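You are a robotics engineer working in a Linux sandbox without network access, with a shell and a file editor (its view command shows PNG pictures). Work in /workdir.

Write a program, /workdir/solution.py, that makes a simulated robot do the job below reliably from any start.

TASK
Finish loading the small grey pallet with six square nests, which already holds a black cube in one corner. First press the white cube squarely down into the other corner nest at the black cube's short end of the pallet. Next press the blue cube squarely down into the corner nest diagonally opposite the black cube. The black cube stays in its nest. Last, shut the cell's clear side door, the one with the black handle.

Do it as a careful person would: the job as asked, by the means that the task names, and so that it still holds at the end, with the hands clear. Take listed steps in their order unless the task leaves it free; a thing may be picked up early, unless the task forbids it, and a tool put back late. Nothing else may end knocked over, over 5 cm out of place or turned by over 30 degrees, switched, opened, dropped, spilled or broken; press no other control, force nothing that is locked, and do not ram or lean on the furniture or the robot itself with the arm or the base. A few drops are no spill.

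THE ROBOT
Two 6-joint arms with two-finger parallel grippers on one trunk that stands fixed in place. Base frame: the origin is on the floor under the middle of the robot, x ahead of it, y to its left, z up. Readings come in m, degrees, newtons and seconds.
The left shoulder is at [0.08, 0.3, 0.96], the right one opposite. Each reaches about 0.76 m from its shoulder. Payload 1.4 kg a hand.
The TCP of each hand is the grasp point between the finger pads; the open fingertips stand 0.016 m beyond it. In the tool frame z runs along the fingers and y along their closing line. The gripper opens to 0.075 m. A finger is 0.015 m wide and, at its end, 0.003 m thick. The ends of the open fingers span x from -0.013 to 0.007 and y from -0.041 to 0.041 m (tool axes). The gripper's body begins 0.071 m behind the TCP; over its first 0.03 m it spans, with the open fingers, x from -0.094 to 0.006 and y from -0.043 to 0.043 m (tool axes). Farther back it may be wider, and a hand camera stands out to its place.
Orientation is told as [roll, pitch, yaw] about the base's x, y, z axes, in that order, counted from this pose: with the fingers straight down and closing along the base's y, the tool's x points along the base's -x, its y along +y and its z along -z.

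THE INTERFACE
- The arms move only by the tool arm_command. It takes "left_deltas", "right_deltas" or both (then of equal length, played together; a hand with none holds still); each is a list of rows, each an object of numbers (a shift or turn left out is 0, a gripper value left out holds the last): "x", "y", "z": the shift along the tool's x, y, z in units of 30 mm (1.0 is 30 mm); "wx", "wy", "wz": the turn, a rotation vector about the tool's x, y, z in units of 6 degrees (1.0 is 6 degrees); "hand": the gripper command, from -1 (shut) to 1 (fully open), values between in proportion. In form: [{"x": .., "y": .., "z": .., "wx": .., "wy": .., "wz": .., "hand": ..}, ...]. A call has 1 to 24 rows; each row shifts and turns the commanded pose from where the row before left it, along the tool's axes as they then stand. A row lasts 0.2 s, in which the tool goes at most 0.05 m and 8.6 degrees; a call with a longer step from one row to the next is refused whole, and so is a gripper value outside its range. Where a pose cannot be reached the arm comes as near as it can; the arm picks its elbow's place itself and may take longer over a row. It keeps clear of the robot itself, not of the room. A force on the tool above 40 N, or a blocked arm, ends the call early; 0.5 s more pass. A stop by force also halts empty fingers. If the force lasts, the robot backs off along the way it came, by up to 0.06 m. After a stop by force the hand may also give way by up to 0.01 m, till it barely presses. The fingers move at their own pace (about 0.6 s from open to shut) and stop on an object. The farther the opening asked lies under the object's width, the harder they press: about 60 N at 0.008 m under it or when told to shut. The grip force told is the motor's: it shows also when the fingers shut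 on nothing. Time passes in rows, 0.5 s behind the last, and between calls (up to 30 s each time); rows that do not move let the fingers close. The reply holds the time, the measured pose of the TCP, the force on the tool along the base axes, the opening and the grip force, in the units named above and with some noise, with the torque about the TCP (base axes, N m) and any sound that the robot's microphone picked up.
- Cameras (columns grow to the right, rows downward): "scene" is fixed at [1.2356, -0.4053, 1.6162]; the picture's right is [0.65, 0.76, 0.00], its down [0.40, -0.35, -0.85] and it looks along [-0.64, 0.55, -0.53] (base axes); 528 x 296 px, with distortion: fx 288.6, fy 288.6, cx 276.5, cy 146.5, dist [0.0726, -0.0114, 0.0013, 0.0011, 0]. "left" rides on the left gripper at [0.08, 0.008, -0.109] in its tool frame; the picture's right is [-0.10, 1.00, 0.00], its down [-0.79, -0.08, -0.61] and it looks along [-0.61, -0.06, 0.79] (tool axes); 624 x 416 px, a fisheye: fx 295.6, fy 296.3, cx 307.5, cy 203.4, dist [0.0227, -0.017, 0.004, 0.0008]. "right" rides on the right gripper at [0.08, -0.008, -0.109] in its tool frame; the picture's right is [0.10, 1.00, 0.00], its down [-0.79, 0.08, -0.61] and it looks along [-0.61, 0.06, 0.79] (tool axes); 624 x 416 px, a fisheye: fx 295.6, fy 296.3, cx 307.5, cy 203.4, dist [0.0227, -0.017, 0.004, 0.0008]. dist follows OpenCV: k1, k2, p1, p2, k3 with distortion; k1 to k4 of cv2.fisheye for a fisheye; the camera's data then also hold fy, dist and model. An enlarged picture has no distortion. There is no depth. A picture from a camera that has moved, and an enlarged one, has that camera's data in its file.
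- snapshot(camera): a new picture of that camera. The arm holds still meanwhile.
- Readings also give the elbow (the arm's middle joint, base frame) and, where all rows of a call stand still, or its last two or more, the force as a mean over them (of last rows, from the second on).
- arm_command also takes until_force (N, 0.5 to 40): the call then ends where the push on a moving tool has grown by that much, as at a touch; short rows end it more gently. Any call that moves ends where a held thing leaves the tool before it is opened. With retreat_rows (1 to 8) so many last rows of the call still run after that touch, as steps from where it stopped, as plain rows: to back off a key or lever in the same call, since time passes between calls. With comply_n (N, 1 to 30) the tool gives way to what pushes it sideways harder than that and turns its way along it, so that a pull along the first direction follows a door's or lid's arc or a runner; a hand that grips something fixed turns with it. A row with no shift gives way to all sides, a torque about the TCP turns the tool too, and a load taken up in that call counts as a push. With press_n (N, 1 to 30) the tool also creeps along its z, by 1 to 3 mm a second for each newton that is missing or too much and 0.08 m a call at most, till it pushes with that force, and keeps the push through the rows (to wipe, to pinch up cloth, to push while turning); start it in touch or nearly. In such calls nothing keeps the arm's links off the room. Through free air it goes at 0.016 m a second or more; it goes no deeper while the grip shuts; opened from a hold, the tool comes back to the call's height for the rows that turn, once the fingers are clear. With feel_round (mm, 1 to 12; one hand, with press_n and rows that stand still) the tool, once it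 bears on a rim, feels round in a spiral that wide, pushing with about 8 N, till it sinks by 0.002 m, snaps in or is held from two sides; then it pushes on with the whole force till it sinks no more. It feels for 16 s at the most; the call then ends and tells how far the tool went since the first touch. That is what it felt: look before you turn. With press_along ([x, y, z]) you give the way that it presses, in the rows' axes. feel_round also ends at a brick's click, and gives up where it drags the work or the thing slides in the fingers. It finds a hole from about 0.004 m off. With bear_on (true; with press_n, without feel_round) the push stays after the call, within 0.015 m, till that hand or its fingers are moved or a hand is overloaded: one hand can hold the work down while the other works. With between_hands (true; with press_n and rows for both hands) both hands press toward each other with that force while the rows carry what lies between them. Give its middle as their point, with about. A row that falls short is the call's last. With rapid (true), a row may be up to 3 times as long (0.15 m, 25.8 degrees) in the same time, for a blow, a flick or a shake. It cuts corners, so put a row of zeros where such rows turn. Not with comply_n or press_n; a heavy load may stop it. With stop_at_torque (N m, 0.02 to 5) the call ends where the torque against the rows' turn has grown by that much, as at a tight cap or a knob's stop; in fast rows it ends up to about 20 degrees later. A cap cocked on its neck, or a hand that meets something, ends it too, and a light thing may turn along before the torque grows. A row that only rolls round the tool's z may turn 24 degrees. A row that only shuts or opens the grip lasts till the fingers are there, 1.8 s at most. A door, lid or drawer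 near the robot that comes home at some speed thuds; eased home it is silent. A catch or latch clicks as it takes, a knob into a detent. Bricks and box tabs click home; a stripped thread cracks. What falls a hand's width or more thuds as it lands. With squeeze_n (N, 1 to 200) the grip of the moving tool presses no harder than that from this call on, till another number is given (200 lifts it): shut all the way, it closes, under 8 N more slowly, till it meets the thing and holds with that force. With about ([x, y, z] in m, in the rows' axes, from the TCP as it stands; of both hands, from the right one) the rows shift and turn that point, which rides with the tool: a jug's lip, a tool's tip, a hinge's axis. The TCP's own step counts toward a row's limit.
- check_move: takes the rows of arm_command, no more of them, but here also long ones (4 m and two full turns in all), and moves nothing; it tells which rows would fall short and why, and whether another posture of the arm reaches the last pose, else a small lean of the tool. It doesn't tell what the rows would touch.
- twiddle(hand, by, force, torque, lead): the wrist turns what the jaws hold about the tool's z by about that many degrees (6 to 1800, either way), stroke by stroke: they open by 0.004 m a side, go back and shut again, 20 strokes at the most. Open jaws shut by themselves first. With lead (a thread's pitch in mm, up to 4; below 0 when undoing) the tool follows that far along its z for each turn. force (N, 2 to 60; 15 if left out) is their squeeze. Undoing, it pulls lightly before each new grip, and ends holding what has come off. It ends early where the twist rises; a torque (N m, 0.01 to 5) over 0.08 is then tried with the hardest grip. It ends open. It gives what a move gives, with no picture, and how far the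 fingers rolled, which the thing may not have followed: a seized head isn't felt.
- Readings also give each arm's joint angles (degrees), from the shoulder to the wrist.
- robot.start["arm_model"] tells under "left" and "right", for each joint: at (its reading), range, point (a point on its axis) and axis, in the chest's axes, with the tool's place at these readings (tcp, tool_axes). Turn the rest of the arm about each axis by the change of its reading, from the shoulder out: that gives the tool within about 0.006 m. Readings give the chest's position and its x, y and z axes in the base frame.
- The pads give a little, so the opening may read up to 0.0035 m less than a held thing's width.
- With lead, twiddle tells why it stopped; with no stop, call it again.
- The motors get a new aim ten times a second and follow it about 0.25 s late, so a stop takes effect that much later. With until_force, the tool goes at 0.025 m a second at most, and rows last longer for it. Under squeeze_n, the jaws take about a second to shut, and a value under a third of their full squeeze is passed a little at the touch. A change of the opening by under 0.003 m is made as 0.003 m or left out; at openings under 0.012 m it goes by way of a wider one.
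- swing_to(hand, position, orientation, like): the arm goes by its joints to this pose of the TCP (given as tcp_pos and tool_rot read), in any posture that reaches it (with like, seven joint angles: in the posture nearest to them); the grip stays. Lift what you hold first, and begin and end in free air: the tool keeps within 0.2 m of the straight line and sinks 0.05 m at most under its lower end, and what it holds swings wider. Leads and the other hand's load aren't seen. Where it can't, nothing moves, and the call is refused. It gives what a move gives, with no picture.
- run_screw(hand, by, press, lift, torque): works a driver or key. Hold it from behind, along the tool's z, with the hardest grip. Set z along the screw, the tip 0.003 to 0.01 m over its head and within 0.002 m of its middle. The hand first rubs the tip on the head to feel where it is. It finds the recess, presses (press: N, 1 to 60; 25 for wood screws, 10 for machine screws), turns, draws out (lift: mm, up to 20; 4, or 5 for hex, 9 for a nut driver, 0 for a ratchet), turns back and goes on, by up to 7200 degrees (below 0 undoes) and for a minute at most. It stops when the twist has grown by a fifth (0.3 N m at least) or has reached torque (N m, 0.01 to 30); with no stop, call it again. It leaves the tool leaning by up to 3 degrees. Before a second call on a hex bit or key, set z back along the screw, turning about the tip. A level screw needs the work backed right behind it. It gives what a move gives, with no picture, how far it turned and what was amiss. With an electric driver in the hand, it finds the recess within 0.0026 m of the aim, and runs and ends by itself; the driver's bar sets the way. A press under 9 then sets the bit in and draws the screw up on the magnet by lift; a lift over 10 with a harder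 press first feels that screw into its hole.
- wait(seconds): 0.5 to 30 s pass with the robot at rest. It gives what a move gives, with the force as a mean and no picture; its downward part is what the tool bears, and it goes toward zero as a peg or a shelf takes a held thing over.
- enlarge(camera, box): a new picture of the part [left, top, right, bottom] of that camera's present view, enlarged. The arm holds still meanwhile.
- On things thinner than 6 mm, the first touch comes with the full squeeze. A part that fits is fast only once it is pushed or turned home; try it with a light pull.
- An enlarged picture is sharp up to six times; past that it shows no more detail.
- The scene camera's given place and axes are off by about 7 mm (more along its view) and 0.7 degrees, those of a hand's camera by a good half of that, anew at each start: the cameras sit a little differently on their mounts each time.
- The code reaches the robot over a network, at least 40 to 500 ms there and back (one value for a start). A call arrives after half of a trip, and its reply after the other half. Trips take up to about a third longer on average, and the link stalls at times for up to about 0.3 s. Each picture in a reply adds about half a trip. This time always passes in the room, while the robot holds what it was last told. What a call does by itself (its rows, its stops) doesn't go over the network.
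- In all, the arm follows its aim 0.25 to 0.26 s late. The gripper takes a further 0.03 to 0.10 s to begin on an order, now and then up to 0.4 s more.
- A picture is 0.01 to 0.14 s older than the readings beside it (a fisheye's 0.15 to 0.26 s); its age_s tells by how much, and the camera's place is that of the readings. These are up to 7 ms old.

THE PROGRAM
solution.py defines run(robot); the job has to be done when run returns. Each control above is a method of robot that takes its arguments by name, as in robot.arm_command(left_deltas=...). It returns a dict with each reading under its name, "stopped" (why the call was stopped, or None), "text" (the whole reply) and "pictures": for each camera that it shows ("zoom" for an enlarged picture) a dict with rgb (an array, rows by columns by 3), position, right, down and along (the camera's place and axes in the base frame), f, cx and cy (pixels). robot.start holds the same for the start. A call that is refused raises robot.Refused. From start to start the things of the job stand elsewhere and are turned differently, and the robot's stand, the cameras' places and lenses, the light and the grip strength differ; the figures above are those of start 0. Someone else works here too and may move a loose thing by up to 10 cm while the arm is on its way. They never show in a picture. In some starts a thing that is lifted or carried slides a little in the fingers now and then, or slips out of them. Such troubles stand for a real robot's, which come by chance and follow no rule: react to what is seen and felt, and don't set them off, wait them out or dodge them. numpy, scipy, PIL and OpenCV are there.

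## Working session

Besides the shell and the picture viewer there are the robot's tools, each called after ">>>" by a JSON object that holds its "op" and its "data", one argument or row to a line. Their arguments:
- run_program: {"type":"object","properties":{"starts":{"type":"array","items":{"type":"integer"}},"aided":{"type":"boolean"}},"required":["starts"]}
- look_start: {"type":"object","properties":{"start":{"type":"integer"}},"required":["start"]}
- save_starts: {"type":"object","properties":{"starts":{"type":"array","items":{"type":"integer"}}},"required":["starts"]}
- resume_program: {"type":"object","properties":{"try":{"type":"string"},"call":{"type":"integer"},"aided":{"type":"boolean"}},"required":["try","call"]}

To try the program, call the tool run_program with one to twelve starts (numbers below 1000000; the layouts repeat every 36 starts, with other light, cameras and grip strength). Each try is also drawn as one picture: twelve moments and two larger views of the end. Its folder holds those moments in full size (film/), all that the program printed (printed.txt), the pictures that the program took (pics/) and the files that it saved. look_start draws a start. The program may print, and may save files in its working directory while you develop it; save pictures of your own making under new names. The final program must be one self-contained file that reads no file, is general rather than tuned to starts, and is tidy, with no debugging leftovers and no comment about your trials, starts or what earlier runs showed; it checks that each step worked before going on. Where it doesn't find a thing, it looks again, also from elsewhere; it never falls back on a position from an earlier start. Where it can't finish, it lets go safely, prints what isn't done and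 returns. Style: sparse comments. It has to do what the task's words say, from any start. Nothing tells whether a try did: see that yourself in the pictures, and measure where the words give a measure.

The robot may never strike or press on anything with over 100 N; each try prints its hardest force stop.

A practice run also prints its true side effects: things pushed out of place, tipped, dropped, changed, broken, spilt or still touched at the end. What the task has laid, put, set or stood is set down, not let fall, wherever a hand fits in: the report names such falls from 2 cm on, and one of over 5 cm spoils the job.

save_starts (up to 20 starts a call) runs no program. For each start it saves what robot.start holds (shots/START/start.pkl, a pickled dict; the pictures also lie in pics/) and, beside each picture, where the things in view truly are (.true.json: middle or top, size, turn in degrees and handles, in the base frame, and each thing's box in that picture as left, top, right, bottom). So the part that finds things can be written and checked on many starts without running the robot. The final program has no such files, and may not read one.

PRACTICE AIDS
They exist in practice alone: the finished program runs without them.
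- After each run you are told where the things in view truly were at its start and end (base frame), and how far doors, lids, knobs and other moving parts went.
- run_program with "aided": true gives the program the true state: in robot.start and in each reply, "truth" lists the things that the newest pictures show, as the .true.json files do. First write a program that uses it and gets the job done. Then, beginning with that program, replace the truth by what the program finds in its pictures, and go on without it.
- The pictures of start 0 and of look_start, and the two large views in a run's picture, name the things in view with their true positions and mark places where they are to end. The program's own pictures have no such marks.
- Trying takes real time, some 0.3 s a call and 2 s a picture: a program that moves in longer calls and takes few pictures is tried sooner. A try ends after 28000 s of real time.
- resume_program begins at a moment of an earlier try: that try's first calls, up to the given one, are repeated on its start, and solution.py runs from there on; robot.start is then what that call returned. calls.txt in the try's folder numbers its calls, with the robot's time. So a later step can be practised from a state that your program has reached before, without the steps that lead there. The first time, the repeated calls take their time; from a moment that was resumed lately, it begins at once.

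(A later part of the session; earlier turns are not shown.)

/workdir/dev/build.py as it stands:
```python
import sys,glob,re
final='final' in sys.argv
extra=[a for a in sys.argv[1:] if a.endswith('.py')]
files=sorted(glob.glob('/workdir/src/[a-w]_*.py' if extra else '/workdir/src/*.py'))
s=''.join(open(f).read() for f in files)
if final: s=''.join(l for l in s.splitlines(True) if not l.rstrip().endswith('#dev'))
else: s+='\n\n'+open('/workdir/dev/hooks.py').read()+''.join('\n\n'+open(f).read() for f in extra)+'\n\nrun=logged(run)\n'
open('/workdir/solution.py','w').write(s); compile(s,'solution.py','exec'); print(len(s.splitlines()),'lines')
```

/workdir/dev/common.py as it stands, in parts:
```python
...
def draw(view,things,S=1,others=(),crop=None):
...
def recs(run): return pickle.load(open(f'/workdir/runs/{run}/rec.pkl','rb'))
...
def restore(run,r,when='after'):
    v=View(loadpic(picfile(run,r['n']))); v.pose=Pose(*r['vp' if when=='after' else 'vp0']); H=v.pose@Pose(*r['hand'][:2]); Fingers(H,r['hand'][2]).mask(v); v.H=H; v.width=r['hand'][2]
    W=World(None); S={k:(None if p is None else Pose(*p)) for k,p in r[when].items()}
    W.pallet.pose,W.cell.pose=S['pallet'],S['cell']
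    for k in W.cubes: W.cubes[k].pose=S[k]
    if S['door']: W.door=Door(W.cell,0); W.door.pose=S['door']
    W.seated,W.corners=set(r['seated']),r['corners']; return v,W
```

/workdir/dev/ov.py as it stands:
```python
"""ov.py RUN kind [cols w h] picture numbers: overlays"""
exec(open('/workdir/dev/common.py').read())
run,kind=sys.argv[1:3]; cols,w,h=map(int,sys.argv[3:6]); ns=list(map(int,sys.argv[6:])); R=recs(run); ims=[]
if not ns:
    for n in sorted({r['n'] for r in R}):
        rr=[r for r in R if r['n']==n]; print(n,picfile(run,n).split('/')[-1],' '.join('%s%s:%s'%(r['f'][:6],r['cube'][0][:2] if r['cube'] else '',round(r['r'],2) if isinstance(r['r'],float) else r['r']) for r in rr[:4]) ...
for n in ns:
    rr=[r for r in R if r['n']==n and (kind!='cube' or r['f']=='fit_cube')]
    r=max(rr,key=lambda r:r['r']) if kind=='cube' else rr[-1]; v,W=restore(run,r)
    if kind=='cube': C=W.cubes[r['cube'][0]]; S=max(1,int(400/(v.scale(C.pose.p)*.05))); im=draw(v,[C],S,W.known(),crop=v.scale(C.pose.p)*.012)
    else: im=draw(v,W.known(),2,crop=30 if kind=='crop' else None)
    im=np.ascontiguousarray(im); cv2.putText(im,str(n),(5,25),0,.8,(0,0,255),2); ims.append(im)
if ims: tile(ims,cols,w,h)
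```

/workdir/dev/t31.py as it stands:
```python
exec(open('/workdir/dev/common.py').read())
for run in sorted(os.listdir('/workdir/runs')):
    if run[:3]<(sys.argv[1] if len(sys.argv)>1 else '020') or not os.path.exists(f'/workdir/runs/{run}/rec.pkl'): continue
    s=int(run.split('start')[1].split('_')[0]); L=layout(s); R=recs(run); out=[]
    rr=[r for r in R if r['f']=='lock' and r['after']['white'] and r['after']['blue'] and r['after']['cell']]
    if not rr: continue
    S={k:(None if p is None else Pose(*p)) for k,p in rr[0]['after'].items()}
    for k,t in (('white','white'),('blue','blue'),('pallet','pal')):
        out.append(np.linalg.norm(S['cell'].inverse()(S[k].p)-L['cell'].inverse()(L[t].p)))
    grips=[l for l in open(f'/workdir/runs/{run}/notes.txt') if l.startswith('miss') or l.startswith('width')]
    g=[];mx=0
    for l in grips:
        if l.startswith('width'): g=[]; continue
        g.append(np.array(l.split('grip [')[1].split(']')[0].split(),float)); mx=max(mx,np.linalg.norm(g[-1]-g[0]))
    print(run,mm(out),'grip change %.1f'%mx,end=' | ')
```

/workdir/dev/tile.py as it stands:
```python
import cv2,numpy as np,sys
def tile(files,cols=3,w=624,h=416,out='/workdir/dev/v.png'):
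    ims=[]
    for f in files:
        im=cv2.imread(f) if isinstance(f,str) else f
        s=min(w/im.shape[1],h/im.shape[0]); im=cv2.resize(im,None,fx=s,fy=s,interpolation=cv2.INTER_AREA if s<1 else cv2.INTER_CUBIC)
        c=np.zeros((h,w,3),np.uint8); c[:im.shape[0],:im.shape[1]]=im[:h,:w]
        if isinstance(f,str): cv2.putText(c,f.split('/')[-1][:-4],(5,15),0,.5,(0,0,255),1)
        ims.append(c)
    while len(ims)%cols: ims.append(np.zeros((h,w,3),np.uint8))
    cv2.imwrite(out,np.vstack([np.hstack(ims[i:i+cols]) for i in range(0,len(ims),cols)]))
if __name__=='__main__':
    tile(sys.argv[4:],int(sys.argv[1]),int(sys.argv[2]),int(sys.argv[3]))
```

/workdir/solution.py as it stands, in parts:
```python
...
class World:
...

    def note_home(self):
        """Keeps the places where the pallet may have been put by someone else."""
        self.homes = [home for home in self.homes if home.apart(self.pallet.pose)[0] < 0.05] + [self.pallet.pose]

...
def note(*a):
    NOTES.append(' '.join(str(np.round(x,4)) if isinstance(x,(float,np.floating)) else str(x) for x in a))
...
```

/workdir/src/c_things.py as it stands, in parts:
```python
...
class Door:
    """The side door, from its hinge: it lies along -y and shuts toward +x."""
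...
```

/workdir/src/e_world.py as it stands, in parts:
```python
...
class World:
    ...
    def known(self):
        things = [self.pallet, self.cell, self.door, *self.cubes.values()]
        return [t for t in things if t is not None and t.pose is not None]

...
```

>>> {"op": "run_program", "data": {
  "starts": [288,290,291,292,293,294,295,298,300,301,302,303]
}}

```text
start 288: the program ran to its end; ended at 177 s after 108 calls; force stops 0; side effects: none; picture: runs/034_start288/film.png
truly, at the start (base frame, m): cube middle [0.581, 0.041, 0.892], turned -48.0 degrees; pallet front left nest top [0.614, -0.076, 0.885], turned -45.0 degrees; cube middle [0.684, -0.222, 0.892], turned -18.0 degrees; pallet front right nest top [0.674, -0.135, 0.885], turned -45.0 degrees; clear guard door middle [0.797, 0.41, 1.258], turned to 12.0 degrees (shut 0.0, open 95.0); cube pallet middle [0.659, -0.091, 0.886], turned -45.0 degrees; cube middle [0.644, -0.046, 0.897], turned -45.0 degrees; pen drawer middle [0.698, -0.177, 0.64], slid to 0.0 (shut 0.0, open 0.4); sticky notes middle [0.735, -0.24, 0.614], turned -40.0 degrees
truly, at the end (base frame, m): cube middle [0.616, -0.074, 0.897], turned -45.0 degrees; pallet front left nest top [0.616, -0.075, 0.885], turned -45.0 degrees; cube middle [0.677, -0.135, 0.897], turned 45.0 degrees; pallet front right nest top [0.675, -0.134, 0.885], turned -45.0 degrees; clear guard door middle [0.848, 0.347, 1.258], turned to -0.0 degrees (shut 0.0, open 95.0)
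truly, parts that move: clear guard door turns from 0 (shut) to 95 (open) degrees: 12 at the start, -0 to 12 on the way, -0 at the end; pen drawer slides from 0 (shut) to 400 (open) mm: 0 at the start, 0 to 0 on the way, 0 at the end; wavy front clamp lever turns from 0 (shut) to 90 (open) degrees: -0 at the start, -0 to -0 on the way, -0 at the end; wavy rear clamp lever turns from 0 (shut) to 90 (open) degrees: -0 at the start, -0 to -0 on the way, -0 at the end; spiral front clamp lever turns from 0 (shut) to 90 (open) degrees: -0 at the start, -0 to -0 on the way, -0 at the end; spiral rear clamp lever turns from 0 (shut) to 90 (open) degrees: -0 at the start, -0 to -0 on the way, -0 at the end
Done.

start 290: the program ran to its end; ended at 152 s after 89 calls; force stops 0; side effects: none; picture: runs/034_start290/film.png
truly, at the start (base frame, m): cube middle [0.543, -0.218, 0.892], turned 13.0 degrees; pallet front left nest top [0.566, -0.298, 0.885], turned -45.0 degrees; cube middle [0.704, -0.477, 0.892], turned -10.0 degrees; pallet front right nest top [0.625, -0.358, 0.885], turned -45.0 degrees; clear guard door middle [0.797, 0.198, 1.258], turned to 12.0 degrees (shut 0.0, open 95.0); cube middle [0.595, -0.269, 0.897], turned -45.0 degrees; cube pallet middle [0.61, -0.313, 0.886], turned -45.0 degrees
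truly, at the end (base frame, m): cube middle [0.567, -0.299, 0.897], turned 45.0 degrees; pallet front left nest top [0.566, -0.298, 0.885], turned -45.0 degrees; cube middle [0.627, -0.358, 0.897], turned 45.0 degrees; pallet front right nest top [0.625, -0.358, 0.885], turned -45.0 degrees; clear guard door middle [0.848, 0.135, 1.258], turned to -0.0 degrees (shut 0.0, open 95.0); cube middle [0.595, -0.269, 0.897], turned -45.0 degrees; cube pallet middle [0.61, -0.313, 0.886], turned -45.0 degrees
truly, parts that move: clear guard door turns from 0 (shut) to 95 (open) degrees: 12 at the start, -0 to 12 on the way, -0 at the end; wavy front clamp lever turns from 0 (shut) to 90 (open) degrees: -0 at the start, -0 to -0 on the way, -0 at the end; wavy rear clamp lever turns from 0 (shut) to 90 (open) degrees: -0 at the start, -0 to -0 on the way, -0 at the end; spiral front clamp lever turns from 0 (shut) to 90 (open) degrees: -0 at the start, -0 to -0 on the way, -0 at the end; spiral rear clamp lever turns from 0 (shut) to 90 (open) degrees: -0 at the start, -0 to -0 on the way, -0 at the end; pen drawer slides from 0 (shut) to 400 (open) mm: 0 at the start, 0 to 0 on the way, 0 at the end; cube drawer slides from 0 (shut) to 400 (open) mm: 0 at the start, 0 to 0 on the way, 0 at the end
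Done.

start 291: the program ran to its end; ended at 206 s after 108 calls; force stops 0; side effects: none; picture: runs/034_start291/film.png
truly, at the start (base frame, m): cube middle [0.538, 0.001, 0.892], turned -102.0 degrees; pallet front left nest top [0.598, -0.092, 0.885], turned -45.0 degrees; cube middle [0.723, -0.276, 0.892], turned 73.0 degrees; pallet front right nest top [0.658, -0.151, 0.885], turned -45.0 degrees; clear guard door middle [0.797, 0.41, 1.258], turned to 12.0 degrees (shut 0.0, open 95.0); cube pallet middle [0.643, -0.107, 0.886], turned -45.0 degrees; cube middle [0.628, -0.062, 0.897], turned -45.0 degrees; pen middle [0.569, -0.074, 0.615], turned -49.0 degrees; pen drawer middle [0.698, -0.177, 0.64], slid to 0.0 (shut 0.0, open 0.4); sticky notes middle [0.735, -0.24, 0.614], turned -40.0 degrees
truly, at the end (base frame, m): cube middle [0.6, -0.092, 0.897], turned -45.0 degrees; pallet front left nest top [0.599, -0.092, 0.885], turned -45.0 degrees; cube middle [0.659, -0.151, 0.897], turned 135.0 degrees; pallet front right nest top [0.658, -0.151, 0.885], turned -45.0 degrees; clear guard door middle [0.848, 0.347, 1.258], turned to -0.0 degrees (shut 0.0, open 95.0)
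truly, parts that move: clear guard door turns from 0 (shut) to 95 (open) degrees: 12 at the start, -0 to 12 on the way, -0 at the end; pen drawer slides from 0 (shut) to 400 (open) mm: 0 at the start, 0 to 0 on the way, 0 at the end; wavy front clamp lever turns from 0 (shut) to 90 (open) degrees: -0 at the start, -0 to -0 on the way, -0 at the end; wavy rear clamp lever turns from 0 (shut) to 90 (open) degrees: -0 at the start, -0 to -0 on the way, -0 at the end; spiral front clamp lever turns from 0 (shut) to 90 (open) degrees: -0 at the start, -0 to -0 on the way, -0 at the end; main switch turns from 0 (shut) to 90 (open) degrees: 90 at the start, 90 to 90 on the way, 90 at the end; cube drawer slides from 0 (shut) to 400 (open) mm: 0 at the start, 0 to 0 on the way, 0 at the end
Done.

start 292: the program ran to its end; ended at 183 s after 94 calls; force stops 0; side effects: none; picture: runs/034_start292/film.png
truly, at the start (base frame, m): cube middle [0.553, -0.027, 0.892], turned -67.0 degrees; pallet front left nest top [0.604, -0.086, 0.885], turned -45.0 degrees; cube middle [0.697, -0.271, 0.892], turned -174.0 degrees; pallet front right nest top [0.663, -0.146, 0.885], turned -45.0 degrees; clear guard door middle [0.797, 0.41, 1.258], turned to 12.0 degrees (shut 0.0, open 95.0); cube pallet middle [0.648, -0.101, 0.886], turned -45.0 degrees; cube middle [0.634, -0.057, 0.897], turned -45.0 degrees; pen middle [0.569, -0.074, 0.615], turned -49.0 degrees; pen drawer middle [0.698, -0.177, 0.64], slid to 0.0 (shut 0.0, open 0.4)
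truly, at the end (base frame, m): cube middle [0.606, -0.086, 0.897], turned -45.0 degrees; pallet front left nest top [0.605, -0.086, 0.885], turned -45.0 degrees; cube middle [0.666, -0.144, 0.897], turned -136.0 degrees; pallet front right nest top [0.665, -0.145, 0.885], turned -45.0 degrees; clear guard door middle [0.848, 0.347, 1.258], turned to -0.0 degrees (shut 0.0, open 95.0)
truly, parts that move: clear guard door turns from 0 (shut) to 95 (open) degrees: 12 at the start, -0 to 12 on the way, -0 at the end; pen drawer slides from 0 (shut) to 400 (open) mm: 0 at the start, 0 to 0 on the way, 0 at the end; wavy front clamp lever turns from 0 (shut) to 90 (open) degrees: -0 at the start, -0 to -0 on the way, -0 at the end; wavy rear clamp lever turns from 0 (shut) to 90 (open) degrees: -0 at the start, -0 to -0 on the way, -0 at the end; spiral front clamp lever turns from 0 (shut) to 90 (open) degrees: -0 at the start, -0 to -0 on the way, -0 at the end
Done.

start 293: the program ran to its end; ended at 171 s after 98 calls; force stops 0; side effects: none; picture: runs/034_start293/film.png
truly, at the start (base frame, m): cube middle [0.57, -0.023, 0.892], turned 69.0 degrees; pallet front left nest top [0.594, -0.115, 0.885], turned -45.0 degrees; cube middle [0.695, -0.245, 0.892], turned -5.0 degrees; pallet front right nest top [0.653, -0.174, 0.885], turned -45.0 degrees; clear guard door middle [0.833, 0.375, 1.258], turned to 12.0 degrees (shut 0.0, open 95.0); cube pallet middle [0.639, -0.129, 0.886], turned -45.0 degrees; cube middle [0.624, -0.085, 0.897], turned -45.0 degrees; pen drawer middle [0.733, -0.212, 0.64], slid to 0.0 (shut 0.0, open 0.4)
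truly, at the end (base frame, m): cube middle [0.596, -0.114, 0.897], turned 44.0 degrees; pallet front left nest top [0.594, -0.114, 0.885], turned -45.0 degrees; cube middle [0.654, -0.174, 0.897], turned 44.0 degrees; pallet front right nest top [0.654, -0.174, 0.885], turned -45.0 degrees; clear guard door middle [0.883, 0.312, 1.258], turned to -0.0 degrees (shut 0.0, open 95.0); cube pallet middle [0.639, -0.129, 0.886], turned -45.0 degrees; cube middle [0.624, -0.085, 0.897], turned -45.0 degrees
truly, parts that move: clear guard door turns from 0 (shut) to 95 (open) degrees: 12 at the start, -0 to 12 on the way, -0 at the end; pen drawer slides from 0 (shut) to 400 (open) mm: 0 at the start, 0 to 0 on the way, 0 at the end; wavy front clamp lever turns from 0 (shut) to 90 (open) degrees: -0 at the start, -0 to -0 on the way, -0 at the end; spiral front clamp lever turns from 0 (shut) to 90 (open) degrees: -0 at the start, -0 to -0 on the way, -0 at the end; cube drawer slides from 0 (shut) to 400 (open) mm: 0 at the start, 0 to 0 on the way, 0 at the end
Done.

start 294: the program ran to its end; ended at 168 s after 88 calls; force stops 0; side effects: none; picture: runs/034_start294/film.png
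truly, at the start (base frame, m): cube middle [0.503, -0.019, 0.892], turned 62.0 degrees; pallet front left nest top [0.56, -0.081, 0.885], turned -45.0 degrees; cube middle [0.707, -0.281, 0.892], turned -68.0 degrees; pallet front right nest top [0.619, -0.14, 0.885], turned -45.0 degrees; clear guard door middle [0.797, 0.41, 1.258], turned to 12.0 degrees (shut 0.0, open 95.0); cube pallet middle [0.605, -0.095, 0.886], turned -45.0 degrees; cube middle [0.59, -0.051, 0.897], turned -45.0 degrees; pen middle [0.569, -0.074, 0.615], turned -49.0 degrees; pen drawer middle [0.698, -0.177, 0.64], slid to 0.0 (shut 0.0, open 0.4); sticky notes middle [0.735, -0.24, 0.614], turned -40.0 degrees
truly, at the end (base frame, m): cube middle [0.562, -0.08, 0.897], turned 45.0 degrees; pallet front left nest top [0.56, -0.08, 0.885], turned -45.0 degrees; cube middle [0.621, -0.139, 0.897], turned -45.0 degrees; pallet front right nest top [0.62, -0.14, 0.885], turned -45.0 degrees; clear guard door middle [0.848, 0.347, 1.258], turned to -0.0 degrees (shut 0.0, open 95.0); cube pallet middle [0.605, -0.095, 0.886], turned -45.0 degrees; cube middle [0.59, -0.051, 0.897], turned -45.0 degrees
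truly, parts that move: clear guard door turns from 0 (shut) to 95 (open) degrees: 12 at the start, -0 to 12 on the way, -0 at the end; pen drawer slides from 0 (shut) to 400 (open) mm: 0 at the start, 0 to 0 on the way, 0 at the end; wavy front clamp lever turns from 0 (shut) to 90 (open) degrees: -0 at the start, -0 to -0 on the way, -0 at the end; wavy rear clamp lever turns from 0 (shut) to 90 (open) degrees: -0 at the start, -0 to -0 on the way, -0 at the end; spiral front clamp lever turns from 0 (shut) to 90 (open) degrees: -0 at the start, -0 to -0 on the way, -0 at the end; spiral rear clamp lever turns from 0 (shut) to 90 (open) degrees: -0 at the start, -0 to -0 on the way, -0 at the end; cube drawer slides from 0 (shut) to 400 (open) mm: 0 at the start, 0 to 0 on the way, 0 at the end; main switch turns from 0 (shut) to 90 (open) degrees: 90 at the start, 90 to 90 on the way, 90 at the end
Done.

start 295: the program ran to its end; ended at 196 s after 106 calls; force stops 0; side effects: none; picture: runs/034_start295/film.png
truly, at the start (base frame, m): cube middle [0.544, 0.011, 0.892], turned 122.0 degrees; pallet front left nest top [0.579, -0.111, 0.885], turned -45.0 degrees; cube middle [0.74, -0.264, 0.892], turned 170.0 degrees; pallet front right nest top [0.639, -0.17, 0.885], turned -45.0 degrees; clear guard door middle [0.797, 0.41, 1.258], turned to 12.0 degrees (shut 0.0, open 95.0); cube pallet middle [0.624, -0.126, 0.886], turned -45.0 degrees; cube middle [0.609, -0.081, 0.897], turned -45.0 degrees; pen middle [0.569, -0.074, 0.615], turned -49.0 degrees; pen drawer middle [0.698, -0.177, 0.64], slid to 0.0 (shut 0.0, open 0.4); sticky notes middle [0.735, -0.24, 0.614], turned -40.0 degrees
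truly, at the end (base frame, m): cube middle [0.581, -0.111, 0.897], turned 135.0 degrees; pallet front left nest top [0.58, -0.111, 0.885], turned -45.0 degrees; cube middle [0.641, -0.17, 0.897], turned -135.0 degrees; pallet front right nest top [0.64, -0.17, 0.885], turned -45.0 degrees; clear guard door middle [0.848, 0.347, 1.258], turned to -0.0 degrees (shut 0.0, open 95.0); cube pallet middle [0.625, -0.125, 0.886], turned -45.0 degrees; cube middle [0.61, -0.081, 0.897], turned -45.0 degrees
truly, parts that move: clear guard door turns from 0 (shut) to 95 (open) degrees: 12 at the start, -0 to 12 on the way, -0 at the end; pen drawer slides from 0 (shut) to 400 (open) mm: 0 at the start, 0 to 0 on the way, 0 at the end; wavy front clamp lever turns from 0 (shut) to 90 (open) degrees: -0 at the start, -0 to -0 on the way, -0 at the end; wavy rear clamp lever turns from 0 (shut) to 90 (open) degrees: -0 at the start, -0 to -0 on the way, -0 at the end; spiral front clamp lever turns from 0 (shut) to 90 (open) degrees: -0 at the start, -0 to -0 on the way, -0 at the end; cube drawer slides from 0 (shut) to 400 (open) mm: 0 at the start, 0 to 0 on the way, 0 at the end; spiral rear clamp lever turns from 0 (shut) to 90 (open) degrees: -0 at the start, -0 to -0 on the way, -0 at the end
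Done.

start 298: the program ran to its end; ended at 187 s after 105 calls; force stops 0; side effects: none; picture: runs/034_start298/film.png
truly, at the start (base frame, m): cube middle [0.607, 0.017, 0.892], turned 44.0 degrees; pallet front left nest top [0.561, -0.082, 0.885], turned -45.0 degrees; cube middle [0.724, -0.283, 0.892], turned -123.0 degrees; pallet front right nest top [0.621, -0.141, 0.885], turned -45.0 degrees; clear guard door middle [0.797, 0.41, 1.258], turned to 12.0 degrees (shut 0.0, open 95.0); cube pallet middle [0.606, -0.097, 0.886], turned -45.0 degrees; cube middle [0.591, -0.052, 0.897], turned -45.0 degrees; pen drawer middle [0.698, -0.177, 0.64], slid to 0.0 (shut 0.0, open 0.4)
truly, at the end (base frame, m): cube middle [0.563, -0.081, 0.897], turned 46.0 degrees; pallet front left nest top [0.562, -0.081, 0.885], turned -45.0 degrees; cube middle [0.623, -0.141, 0.897], turned -45.0 degrees; pallet front right nest top [0.622, -0.141, 0.885], turned -45.0 degrees; clear guard door middle [0.848, 0.347, 1.258], turned to -0.0 degrees (shut 0.0, open 95.0); cube pallet middle [0.607, -0.096, 0.886], turned -45.0 degrees; cube middle [0.592, -0.052, 0.897], turned -45.0 degrees
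truly, parts that move: clear guard door turns from 0 (shut) to 95 (open) degrees: 12 at the start, -0 to 12 on the way, -0 at the end; pen drawer slides from 0 (shut) to 400 (open) mm: 0 at the start, 0 to 0 on the way, 0 at the end; wavy front clamp lever turns from 0 (shut) to 90 (open) degrees: -0 at the start, -0 to -0 on the way, -0 at the end; wavy rear clamp lever turns from 0 (shut) to 90 (open) degrees: -0 at the start, -0 to -0 on the way, -0 at the end; spiral front clamp lever turns from 0 (shut) to 90 (open) degrees: -0 at the start, -0 to -0 on the way, -0 at the end; spiral rear clamp lever turns from 0 (shut) to 90 (open) degrees: -0 at the start, -0 to -0 on the way, -0 at the end; cube drawer slides from 0 (shut) to 400 (open) mm: 0 at the start, 0 to 0 on the way, 0 at the end
Done.

start 300: the program ran to its end; ended at 206 s after 100 calls; force stops 0; side effects: none; picture: runs/034_start300/film.png
truly, at the start (base frame, m): cube middle [0.561, 0.011, 0.892], turned 144.0 degrees; pallet front left nest top [0.607, -0.083, 0.885], turned -45.0 degrees; cube middle [0.732, -0.265, 0.892], turned 25.0 degrees; pallet front right nest top [0.667, -0.142, 0.885], turned -45.0 degrees; clear guard door middle [0.797, 0.41, 1.258], turned to 12.0 degrees (shut 0.0, open 95.0); cube pallet middle [0.652, -0.098, 0.886], turned -45.0 degrees; cube middle [0.637, -0.053, 0.897], turned -45.0 degrees; pen middle [0.569, -0.074, 0.615], turned -49.0 degrees; pen drawer middle [0.698, -0.177, 0.64], slid to 0.0 (shut 0.0, open 0.4)
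truly, at the end (base frame, m): cube middle [0.61, -0.083, 0.897], turned 135.0 degrees; pallet front left nest top [0.608, -0.082, 0.885], turned -45.0 degrees; cube middle [0.669, -0.141, 0.897], turned 45.0 degrees; pallet front right nest top [0.668, -0.141, 0.885], turned -45.0 degrees; clear guard door middle [0.848, 0.347, 1.258], turned to -0.0 degrees (shut 0.0, open 95.0)
truly, parts that move: clear guard door turns from 0 (shut) to 95 (open) degrees: 12 at the start, -0 to 12 on the way, -0 at the end; pen drawer slides from 0 (shut) to 400 (open) mm: 0 at the start, 0 to 0 on the way, 0 at the end; wavy front clamp lever turns from 0 (shut) to 90 (open) degrees: -0 at the start, -0 to -0 on the way, -0 at the end; wavy rear clamp lever turns from 0 (shut) to 90 (open) degrees: -0 at the start, -0 to -0 on the way, -0 at the end; spiral front clamp lever turns from 0 (shut) to 90 (open) degrees: -0 at the start, -0 to -0 on the way, -0 at the end; spiral rear clamp lever turns from 0 (shut) to 90 (open) degrees: -0 at the start, -0 to -0 on the way, -0 at the end
Done.

start 301: the program ran to its end; ended at 151 s after 89 calls; force stops 0; side effects: none; picture: runs/034_start301/film.png
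truly, at the start (base frame, m): cube middle [0.53, -0.021, 0.892], turned -47.0 degrees; pallet front left nest top [0.561, -0.082, 0.885], turned -45.0 degrees; cube middle [0.713, -0.267, 0.892], turned -82.0 degrees; pallet front right nest top [0.621, -0.141, 0.885], turned -45.0 degrees; clear guard door middle [0.797, 0.41, 1.258], turned to 12.0 degrees (shut 0.0, open 95.0); cube pallet middle [0.606, -0.097, 0.886], turned -45.0 degrees; cube middle [0.591, -0.052, 0.897], turned -45.0 degrees; pen drawer middle [0.698, -0.177, 0.64], slid to 0.0 (shut 0.0, open 0.4); sticky notes middle [0.735, -0.24, 0.614], turned -40.0 degrees
truly, at the end (base frame, m): cube middle [0.562, -0.081, 0.897], turned -45.0 degrees; pallet front left nest top [0.562, -0.082, 0.885], turned -45.0 degrees; cube middle [0.622, -0.141, 0.897], turned -45.0 degrees; pallet front right nest top [0.621, -0.141, 0.885], turned -45.0 degrees; clear guard door middle [0.848, 0.347, 1.258], turned to -0.0 degrees (shut 0.0, open 95.0); cube pallet middle [0.606, -0.097, 0.886], turned -45.0 degrees; cube middle [0.591, -0.052, 0.897], turned -45.0 degrees
truly, parts that move: clear guard door turns from 0 (shut) to 95 (open) degrees: 12 at the start, -0 to 12 on the way, -0 at the end; pen drawer slides from 0 (shut) to 400 (open) mm: 0 at the start, 0 to 0 on the way, 0 at the end; wavy front clamp lever turns from 0 (shut) to 90 (open) degrees: -0 at the start, -0 to -0 on the way, -0 at the end; wavy rear clamp lever turns from 0 (shut) to 90 (open) degrees: -0 at the start, -0 to -0 on the way, -0 at the end; spiral front clamp lever turns from 0 (shut) to 90 (open) degrees: -0 at the start, -0 to -0 on the way, -0 at the end; spiral rear clamp lever turns from 0 (shut) to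 90 (open) degrees: -0 at the start, -0 to -0 on the way, -0 at the end; cube drawer slides from 0 (shut) to 400 (open) mm: 0 at the start, 0 to 0 on the way, 0 at the end
Done.

start 302: the program ran to its end; ended at 237 s after 109 calls; force stops 0; side effects: none; picture: runs/034_start302/film.png
truly, at the start (base frame, m): cube middle [0.578, 0.027, 0.892], turned -160.0 degrees; pallet front left nest top [0.592, -0.042, 0.885], turned -45.0 degrees; cube middle [0.729, -0.21, 0.892], turned 138.0 degrees; pallet front right nest top [0.651, -0.101, 0.885], turned -45.0 degrees; clear guard door middle [0.833, 0.446, 1.258], turned to 12.0 degrees (shut 0.0, open 95.0); cube pallet middle [0.636, -0.057, 0.886], turned -45.0 degrees; cube middle [0.622, -0.012, 0.897], turned -45.0 degrees; pen drawer middle [0.733, -0.141, 0.64], slid to 0.0 (shut 0.0, open 0.4)
truly, at the end (base frame, m): cube middle [0.594, -0.041, 0.897], turned -135.0 degrees; pallet front left nest top [0.593, -0.041, 0.885], turned -45.0 degrees; cube middle [0.653, -0.1, 0.897], turned 135.0 degrees; pallet front right nest top [0.653, -0.1, 0.885], turned -45.0 degrees; clear guard door middle [0.883, 0.383, 1.258], turned to -0.0 degrees (shut 0.0, open 95.0)
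truly, parts that move: clear guard door turns from 0 (shut) to 95 (open) degrees: 12 at the start, -0 to 12 on the way, -0 at the end; pen drawer slides from 0 (shut) to 400 (open) mm: 0 at the start, 0 to 0 on the way, 0 at the end; wavy front clamp lever turns from 0 (shut) to 90 (open) degrees: -0 at the start, -0 to -0 on the way, -0 at the end; wavy rear clamp lever turns from 0 (shut) to 90 (open) degrees: -0 at the start, -0 to -0 on the way, -0 at the end; spiral front clamp lever turns from 0 (shut) to 90 (open) degrees: -0 at the start, -0 to -0 on the way, -0 at the end; spiral rear clamp lever turns from 0 (shut) to 90 (open) degrees: -0 at the start, -0 to -0 on the way, -0 at the end; cube drawer slides from 0 (shut) to 400 (open) mm: 0 at the start, 0 to 0 on the way, 0 at the end
Done.

start 303: the program ran to its end; ended at 157 s after 85 calls; force stops 0; side effects: none; picture: runs/034_start303/film.png
truly, at the start (base frame, m): cube middle [0.522, -0.025, 0.892], turned -87.0 degrees; pallet front left nest top [0.557, -0.078, 0.885], turned -45.0 degrees; cube middle [0.67, -0.23, 0.892], turned -115.0 degrees; pallet front right nest top [0.617, -0.137, 0.885], turned -45.0 degrees; clear guard door middle [0.797, 0.41, 1.258], turned to 12.0 degrees (shut 0.0, open 95.0); cube pallet middle [0.602, -0.093, 0.886], turned -45.0 degrees; cube middle [0.587, -0.048, 0.897], turned -45.0 degrees; pen middle [0.569, -0.074, 0.615], turned -49.0 degrees; pen drawer middle [0.698, -0.177, 0.64], slid to 0.0 (shut 0.0, open 0.4); sticky notes middle [0.735, -0.24, 0.614], turned -40.0 degrees
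truly, at the end (base frame, m): cube middle [0.558, -0.078, 0.897], turned -45.0 degrees; pallet front left nest top [0.557, -0.078, 0.885], turned -45.0 degrees; cube middle [0.618, -0.137, 0.897], turned -45.0 degrees; pallet front right nest top [0.617, -0.137, 0.885], turned -45.0 degrees; clear guard door middle [0.848, 0.347, 1.258], turned to -0.0 degrees (shut 0.0, open 95.0); cube pallet middle [0.602, -0.092, 0.886], turned -45.0 degrees; cube middle [0.587, -0.048, 0.897], turned -45.0 degrees
truly, parts that move: clear guard door turns from 0 (shut) to 95 (open) degrees: 12 at the start, -0 to 12 on the way, -0 at the end; pen drawer slides from 0 (shut) to 400 (open) mm: 0 at the start, 0 to 0 on the way, 0 at the end; wavy front clamp lever turns from 0 (shut) to 90 (open) degrees: -0 at the start, -0 to -0 on the way, -0 at the end; wavy rear clamp lever turns from 0 (shut) to 90 (open) degrees: -0 at the start, -0 to -0 on the way, -0 at the end; spiral front clamp lever turns from 0 (shut) to 90 (open) degrees: -0 at the start, -0 to -0 on the way, -0 at the end; spiral rear clamp lever turns from 0 (shut) to 90 (open) degrees: -0 at the start, -0 to -0 on the way, -0 at the end; cube drawer slides from 0 (shut) to 400 (open) mm: 0 at the start, 0 to 0 on the way, 0 at the end
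Done.
```

```bash
cd /workdir && python3 dev/s.py 034 | cut -c1-230; python3 dev/t41.py 034 | sed 's/\[[-0-9. ]*\]//g'; python3 dev/t31.py 034 2>&1 | tail -13 | cut -c1-160
```

```text
034_start288 locks 27 [0.68, 0.75, 0.79, 0.81] 
  white1.9directright,3.6,51,7,12,50 1/15 2/-0 e58.0 w24.1 | b b 2.7/24 b 1.5/8 b 0.7/10 b 2.8/8 b 1.0/12 b 0.8/2 e66.0 S[1.,-1.,0.3]
  blue1.0directright,2.7,55,7,0,46 4/16 1/12 2/6 2/-0 e58.0 w24.1 | b 6.3/26 1.8/10 1.6/12 1.4/8 1.0/14 2.8/8 b 1.3/12 1.6/4 e51.0 S[-1.1,-0.1,0.7] door(1.0,11.93)<click> push-1.5/9.7 door(1.0,0.256)
034_start290 locks 20 [0.62, 0.79, 0.86, 0.88] 
  white2.0directright,4.0,41,7,0,46 1/15 1/1 e101.0 w24.0 | b 2.4/26 1.1/12 0.7/12 0.7/2 e82.0 S[-0.6,0.3,0.6]
  blue1.9directright,3.2,55,7,0,46 4/17 2/15 3/1 e57.0 w24.1 | b 2.8/24 2.0/12 1.5/10 1.1/11 0.6/9 0.4/3 e70.0 S[-0.9,-0.8,0.8] door(1.0,10.84)<click> push-1.0/8.0 door(1.0,-0.34)
034_start291 locks 26 [0.54, 0.59, 0.68, 0.75] 
  white2.0directright,3.9,48,7,0,46 1/15 1/2 e61.0 w23.9 | b 4.3/25 1.1/11 2.2/14 1.9/8 0.5/11 0.6/2 e69.0 S[-0.4,-1.2,0.2]
  blue1.4rakeright,2.6,61 5/17 2/21 0/-0 e66.0 raked(0.,0.,0.,-1.7)
  blue1.5directright,3.3,55,3,0,46 4/13 2/16 2/2 2/-2 e83.0 w23.9 | follow(0.50,-0.,-0.3,-0.3,-0.89) 5.5/27 1.3/13 0.8/10 0.9/4 e62.0 S[-1.,-0.3,-0.2] door(1.0,11.96)<click> push-0.5/8.0 door(1.0,0.118)
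034_start292 locks 27 [0.57, 0.62, 0.74, 0.75] 
  white2.0directright,4.0,41,7,0,46 1/16 1/1 e78.0 w24.1 | b 1.3/26 2.7/10 0.7/12 1.0/2 e65.0 S[0.,-0.4,0.5]
  blue1.8directright,3.8,51,7,0,46 5/19 3/15 1/20 1/-3 e69.0 w24.1 | 4.1/27 1.9/8 1.7/14 0.4/11 1.0/2 e63.0 S[0.,-1.1,0.5] door(0.0,11.86) door(0.0,0.0) door(1.0,11.81)<click> push-1.0/6.2 door(1.0,0.098)
034_start293 locks 25 [0.81, 0.82, 0.85, 0.86] 
  white2.0directright,3.9,48,7,0,46 2/14 2/3 2/-0 e63.0 w24.1 | b 1.8/25 0.5/10 0.3/4 e77.0 S[-0.3,-1.4,0.3]
  blue1.8directright,3.8,51,7,0,46 3/21 2/-2 e58.0 w24.1 | b 2.1/25 1.9/12 2.1/8 1.2/12 1.5/10 1.8/8 0.8/13 2.2/7 1.2/11 1.0/6 1.3/0 e62.0 S[-0.,-0.5,0.2] door(1.0,11.95)<click> push-1.0/8.2 door(1.0,0.239)
034_start294 locks 22 [0.18, 0.24, 0.73, 0.81] 
  white2.0directright,4.0,41,7,0,46 2/15 2/1 e81.0 w23.9 | 3.4/27 2.4/11 0.7/11 b 0.7/3 e74.0 S[0.,-0.9,0.6]
  blue2.0directright,3.5,55,7,0,46 3/17 1/17 follow(0.28,-0.7,1.4,-0.3,0.024) 3/-2 e56.0 w24.2 | follow(0.31,-0.7,1.5,-0.6,0.595) b 1.6/28 0.8/11 b 0.9/2 e80.0 S[-0.1,-0.3,-0.5] door(1.0,11.96)<click> push-2.0/11.7 door(1.0,0.156)
034_start295 locks 23 [0.69, 0.84, 0.85, 0.86] 
  white2.0directright,4.0,41,7,0,46 2/16 2/-1 e66.0 w23.9 | 1.0/27 1.5/9 0.9/10 1.1/13 0.6/12 0.7/2 e69.0 S[-0.6,-1.,0.4]
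  blue1.8rakeright,3.1,61 4/15 1/18 1/-0 e58.0 raked(0.,0.,0.,-0.7)
  blue1.8directright,3.8,51,7,0,46 5/15 0/18 2/-2 e62.0 w24.1 | 6.5/23 2.4/11 1.3/9 0.5/12 0.9/2 e66.0 S[-0.8,-1.,0.4] door(1.0,11.91)<click> push-0.5/9.6 door(1.0,0.167)
034_start298 locks 19 [0.79, 0.83, 0.84, 0.84] 
  white2.0directright,3.6,53,7,0,46 2/15 3/1 e66.0 w24.1 | 1.3/25 b 2.2/9 0.9/10 b 1.2/4 e95.0 S[0.3,-1.,0.1]
  blue2.0rakeright,3.2,56 3/21 1/18 1/1 e68.0 raked(0.,0.,0.,4.23)
  blue2.0directright,4.0,45,7,0,46 2/13 2/-0 e65.0 w23.9 | 3.6/25 2.9/9 1.7/12 2.1/14 0.7/11 0.6/3 e64.0 S[-0.8,-1.3,0.4] door(1.0,11.97)<click> push-1.0/8.2 door(1.0,0.190)
034_start300 locks 22 [0.83, 0.85, 0.85, 0.87] 
  white2.0directright,4.0,41,7,0,46 1/14 2/0 e61.0 w24.0 | b 1.3/25 1.4/9 0.9/6 0.6/13 0.3/2 e60.0 S[-0.7,-0.8,0.6]
  blue1.7rakeright,3.2,56 5/22 1/19 0/-0 e61.0 raked(0.,0.,0.,-0.9)
  blue1.7directright,3.7,53,7,0,46 1/13 3/-0 e61.0 w24.2 | b 2.6/26 0.7/14 0.5/1 e61.0 S[-0.6,-1.2,0.5] door(1.0,11.94)<click> push-1.0/9.8 door(1.0,0.189)
034_start301 locks 20 [0.63, 0.76, 0.84, 0.87] 
  white2.0directright,4.0,41,7,0,46 2/13 2/2 e78.0 w23.9 | b 0.9/24 1.7/11 4.3/8 0.6/12 0.8/1 e73.0 S[0.5,-1.2,0.4]
  blue2.0directright,3.3,55,7,0,46 4/18 1/18 2/-2 e58.0 w24.1 | b 4.0/26 1.9/10 1.0/12 0.1/9 0.9/3 e79.0 S[-0.3,-0.7,-0.3] door(1.0,12.02)<click> push-0.5/7.2 door(1.0,0.220)
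034_start302 locks 28 [0.58, 0.68, 0.69, 0.8] 
  white2.0directright,3.9,48,7,0,46 1/14 2/-2 e62.0 w24.1 | 2.4/26 1.7/10 0.9/11 1.2/10 0.6/11 0.5/3 e69.0 S[-0.6,-1.6,0.3]
  blue1.7rakeright,2.9,61 2/18 2/2 e64.0 raked(0.,0.,0.,-0.3)
  blue1.7directright,3.7,53,7,0,46 3/17 3/14 2/14 1/4 1/1 e64.0 w24.0 | b 0.2/26 1.7/9 1.2/14 0.8/13 0.5/2 e60.0 S[0.2,-0.1,0.4] door(1.0,11.99)<click> push-0.5/6.7 door(1.0,0.113)
034_start303 locks 19 [0.73, 0.82, 0.84, 0.85] 
  white2.0directright,4.0,41,7,0,46 0/16 0/-0 e75.0 w24.1 | b 3.3/25 0.8/11 0.8/2 e75.0 S[-0.2,0.,0.5]
  blue2.0directright,3.7,53,7,0,46 5/16 2/18 3/-0 e59.0 w24.1 | 2.1/25 3.2/12 2.2/11 0.7/11 1.0/3 e78.0 S[-0.1,-0.9,0.5] door(1.0,11.99)<click> push-0.5/7.4 door(1.0,0.376)
start288   ['lean51 miss-0.1 got-0.2', 'lean55 miss-0.2 got0.6']
start290   ['lean41 miss0.8 got0.6', 'lean55 miss0.6 got1.4']
start291   ['lean48 miss1.6 got0.7', 'lean55 miss-1.7 got-0.7']
start292   ['lean41 miss0.8 got0.1', 'lean51 miss-2.9 got-2.3']
start293   ['lean48 miss-0.1 got-0.1', 'lean51 miss-2.4 got-1.5']
start294   ['lean41 miss0.9 got1.3', 'lean55 miss-1.8 got-1.2']
start295   ['lean41 miss-0.7 got-0.4', 'lean51 miss-2.5 got-3.1']
start298   ['lean53 miss1.1 got0.2', 'lean45 miss-0.3 got-0.3']
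start300   ['lean41 miss0.0 got0.6', 'lean53 miss-0.5 got-0.2']
start301   ['lean41 miss1.9 got0.8', 'lean55 miss-2.3 got-1.6']
start302   ['lean48 miss-1.6 got-0.8', 'lean53 miss0.9 got0.6']
start303   ['lean41 miss-0.5 got0.0', 'lean53 miss-0.4 got0.2']
034_start288 [0.6 1.3 0.4] grip change 0.6 | 034_start290 [0.3 0.8 0.5] grip change 0.0 | 034_start291 [0.6 2.  1.1] grip change 0.0 | 034_start292 [0.3 0.3 0.8
```

```bash
cd /workdir && grep -h -B2 "^door" runs/034_start292/notes.txt runs/033_start297/notes.txt runs/034_start290/notes.txt | grep -v "^--" | cut -c1-150; grep -h "^door" runs/03[2-4]*/notes.txt | awk '{gsub(/[\[\]]/," "); print $2, $4, ($6+$7+$8)/3/$9}' | sort -n | awk '{printf "%s/%s/%.2f ", $1,$2,$3}'; python3 dev/ov.py 034_start292 full 1 1 1 | grep left; python3 dev/ov.py 034_start290 full 1 1 1 | grep left
```

```text
  [74] snapshot left
  lock 0.86 d [  1.6   1.7 -16.1] [-2.   0.6  1.1] spread 12.0 4
door [ 0.44 12.  ] 0.0 11.869 [42. 49. 46.] 202.0
  [76] snapshot left
  lock 0.57 d [-7.6  9.7  9.1] [ 0.4 -0.9  0.7] spread 7.3 0.8
door [0 0] 0.0 0.0 [134. 151. 145.] 200.0
  [78] snapshot left
  lock 0.74 d [-1.9 -0.1  1.9] [-0.2 -0.1 -0.2] spread 3.1 0.5
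door [ 0.63 11.8 ] 1.0 11.8135 [37. 43. 41.] 188.3333
  [93] snapshot left
  lock 0.62 d [-2.1  2.2  0.8] [ 0.8 -0.4  0.4] spread 4.7 0.6
door [0.61 0.2 ] 1.0 0.0983 [29. 33. 30.] 168.0
  [106] snapshot left
  lock 0.73 d [-0.2  1.9  1.3] [-2.8  1.1 -0. ] spread 12.0 4
door [ 0.67 12.  ] 1.0 12.0697 [38. 42. 39.] 183.0
  [121] snapshot left
  lock 0.91 d [-1.1  5.5  0.4] [ 0.4 -0.3  0.2] spread 9.1 0.7
door [0.64 0.2 ] 0.0 0.3051 [34. 37. 36.] 178.0
  [123] snapshot left
  lock 0.95 d [-1.3 -0.2 -0.7] [ 0.1 -0.  -0.2] spread 3.2 0.5
door [ 0.75 -0.  ] 1.0 0.0619 [33. 36. 35.] 163.6667
  [74] snapshot left
  lock 0.79 d [2.4 5.4 4.4] [-0.4 -1.9 -1.3] spread 12.0 4
door [ 0.73 11.  ] 1.0 10.8452 [34. 35. 32.] 169.6667
  [88] snapshot left
  lock 0.62 d [ 2.7  6.  -4.1] [ 0.9 -0.2  0.1] spread 9.2 0.7
door [ 0.7 -0.4] 1.0 -0.3425 [34. 36. 32.] 178.6667
0.5/1.0/0.22 0.62/1.0/0.23 0.64/0.0/0.20 0.64/1.0/0.24 0.65/1.0/0.22 0.67/1.0/0.22 0.69/1.0/0.21 0.69/1.0/0.22 0.69/1.0/0.22 0.69/1.0/0.23 0.69/1.0/0.24 0.7/1.0/0.20 0.72/1.0/0.19 0.72/1.0/0.22 0.73/1.0/0.21 0.74/1.0/0.21 0.75/1.0/0.21 0.75/1.0/0.22 0.77/1.0/0.22 0.79/1.0/0.22 0.81/1.0/0.21 0.82/1.0/0.22 0.83/1.0/0.20 34 095_left.png lock:True find_d:False
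35 098_left.png lock:True find_d:False
36 100_left.png lock:True find_d:True
37 118_left.png lock:True find_d:True
34 090_left.png lock:True find_d:True
35 108_left.png lock:True find_d:Trueawk: cmd. line:1: (FILENAME=- FNR=24) fatal: division by zero attempted
```

```bash
cd /workdir && cat > dev/t44.py <<'E'
exec(open('/workdir/dev/common.py').read())
ims=[]
for run,n,a in eval(sys.argv[1]):
    r=[x for x in recs(run) if x['n']==n][-1]; v,W=restore(run,r); d=Door(W.cell,a)
    ims.append(draw(v,[t for t in W.known() if t is not W.door]+[d],2))
tile(ims,2,780,520)
E
python3 dev/t44.py "[('034_start292',34,12),('034_start292',35,12),('034_start290',34,12),('034_start290',35,0)]"
```

```text
(no output)
```

View /workdir/dev/v.png

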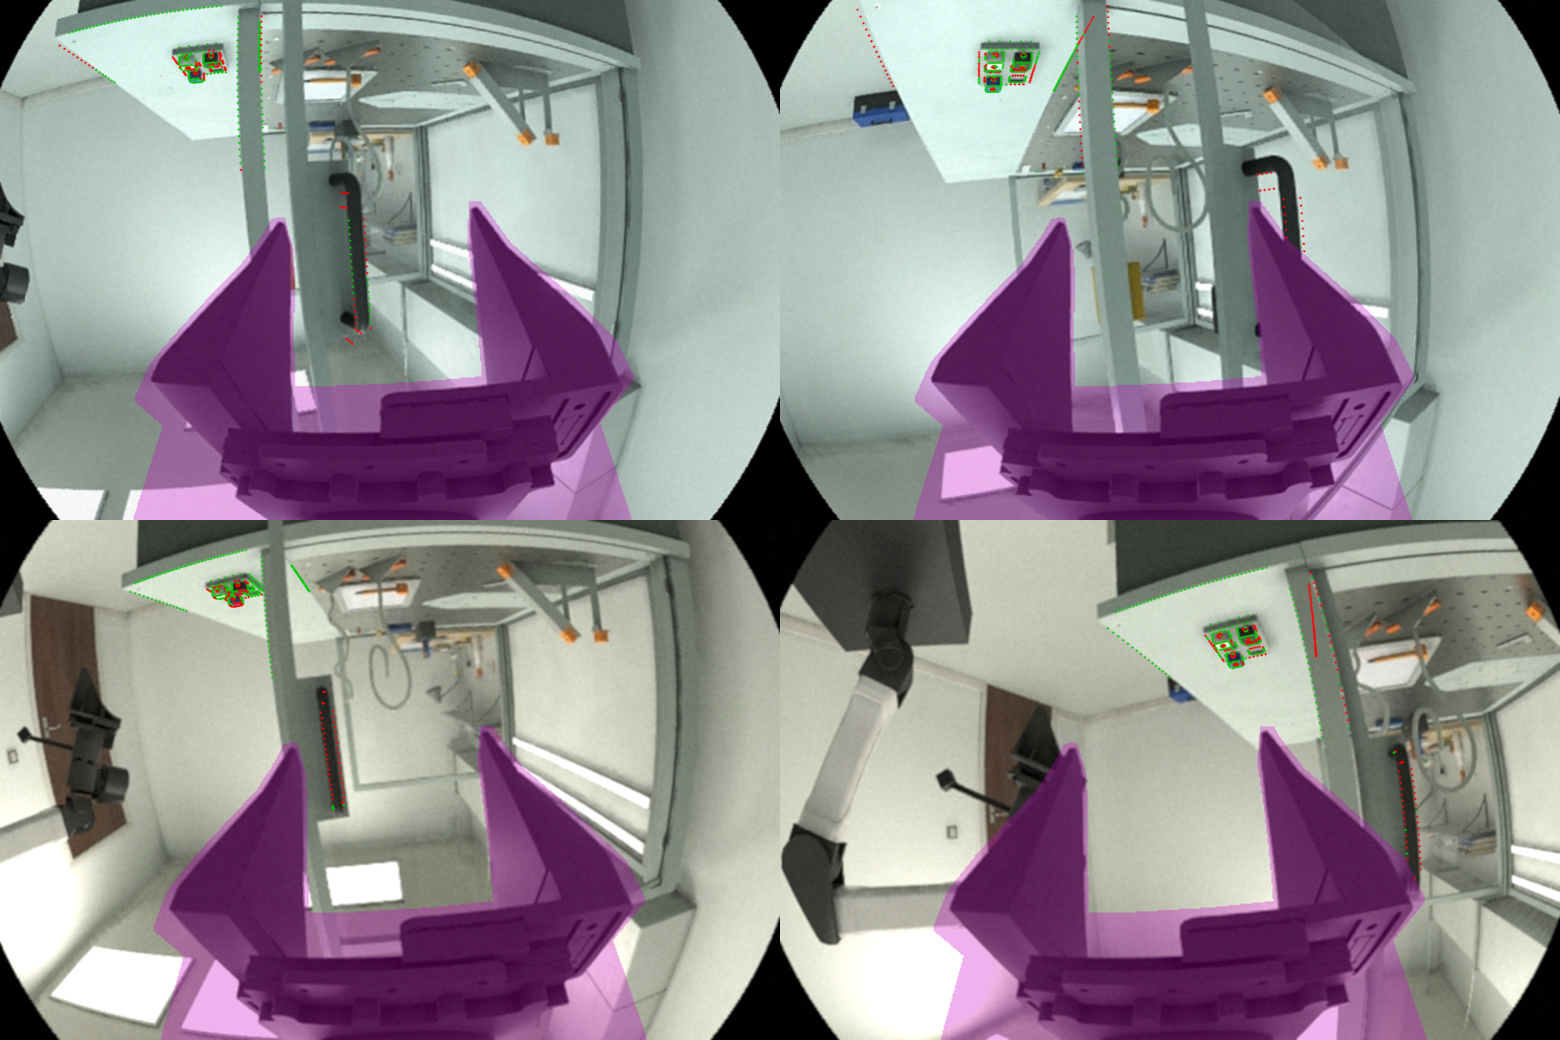

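```bash
cd /workdir && python3 dev/build.py final && python3 - <<'E'
import re,ast,collections
s=open('solution.py').read()
print('dev left:',[l for l in s.split('\n') if 'note(' in l.replace('note_home(','') or '#dev' in l or 'LOG' in l])
print('long:',[(i+1,len(l)) for i,l in enumerate(s.split('\n')) if len(l)>120])
t=ast.parse(s); names=collections.Counter(re.findall(r'[A-Za-z_]\w*',s))
for n in ast.walk(t):
    if isinstance(n,(ast.FunctionDef,ast.ClassDef)) and names[n.name]<2: print('unused def',n.name)
    if isinstance(n,ast.Name) and isinstance(n.ctx,ast.Store) and names[n.id]<2: print('unused name',n.id,n.lineno)
    if isinstance(n,ast.Attribute) and isinstance(n.ctx,ast.Store) and len(re.findall(r'\.%s\b'%n.attr,s))<2: print('unused attr',n.attr,n.lineno)
    if isinstance(n,ast.FunctionDef):
        loads={x.id for x in ast.walk(n) if isinstance(x,ast.Name) and isinstance(x.ctx,ast.Load)}
        for a in n.args.args:
            if a.arg not in loads and a.arg not in('self','cls'): print('unused arg',n.name,a.arg)
        for x in ast.walk(n):
            if isinstance(x,ast.Name) and isinstance(x.ctx,ast.Store) and x.id not in loads and x.id!='_': print('unused local',n.name,x.id)
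print([l.strip() for l in s.split('\n') if '#' in l])
E
```

```text
1735 lines
dev left: []
long: [(577, 121), (1271, 125), (1324, 121)]
unused def run
unused def __matmul__
unused def __call__
unused arg edges eye
['# ---------------------------------------------------------------- pictures and edge fitting', '# ---------------------------------------------------------------- the things', '# along the finger, its far edge, its thickness', '# ---------------------------------------------------------------- the arms', '# ---------------------------------------------------------------- keeping track of the things', '# ---------------------------------------------------------------- planning', "# grip and grasp are the hand's pose as seen from the cube: once it is held, and as it stands before", '# for the right hand: how far short of the pallet, height over the shoulder, veer and lean', '# ---------------------------------------------------------------- the job']
```

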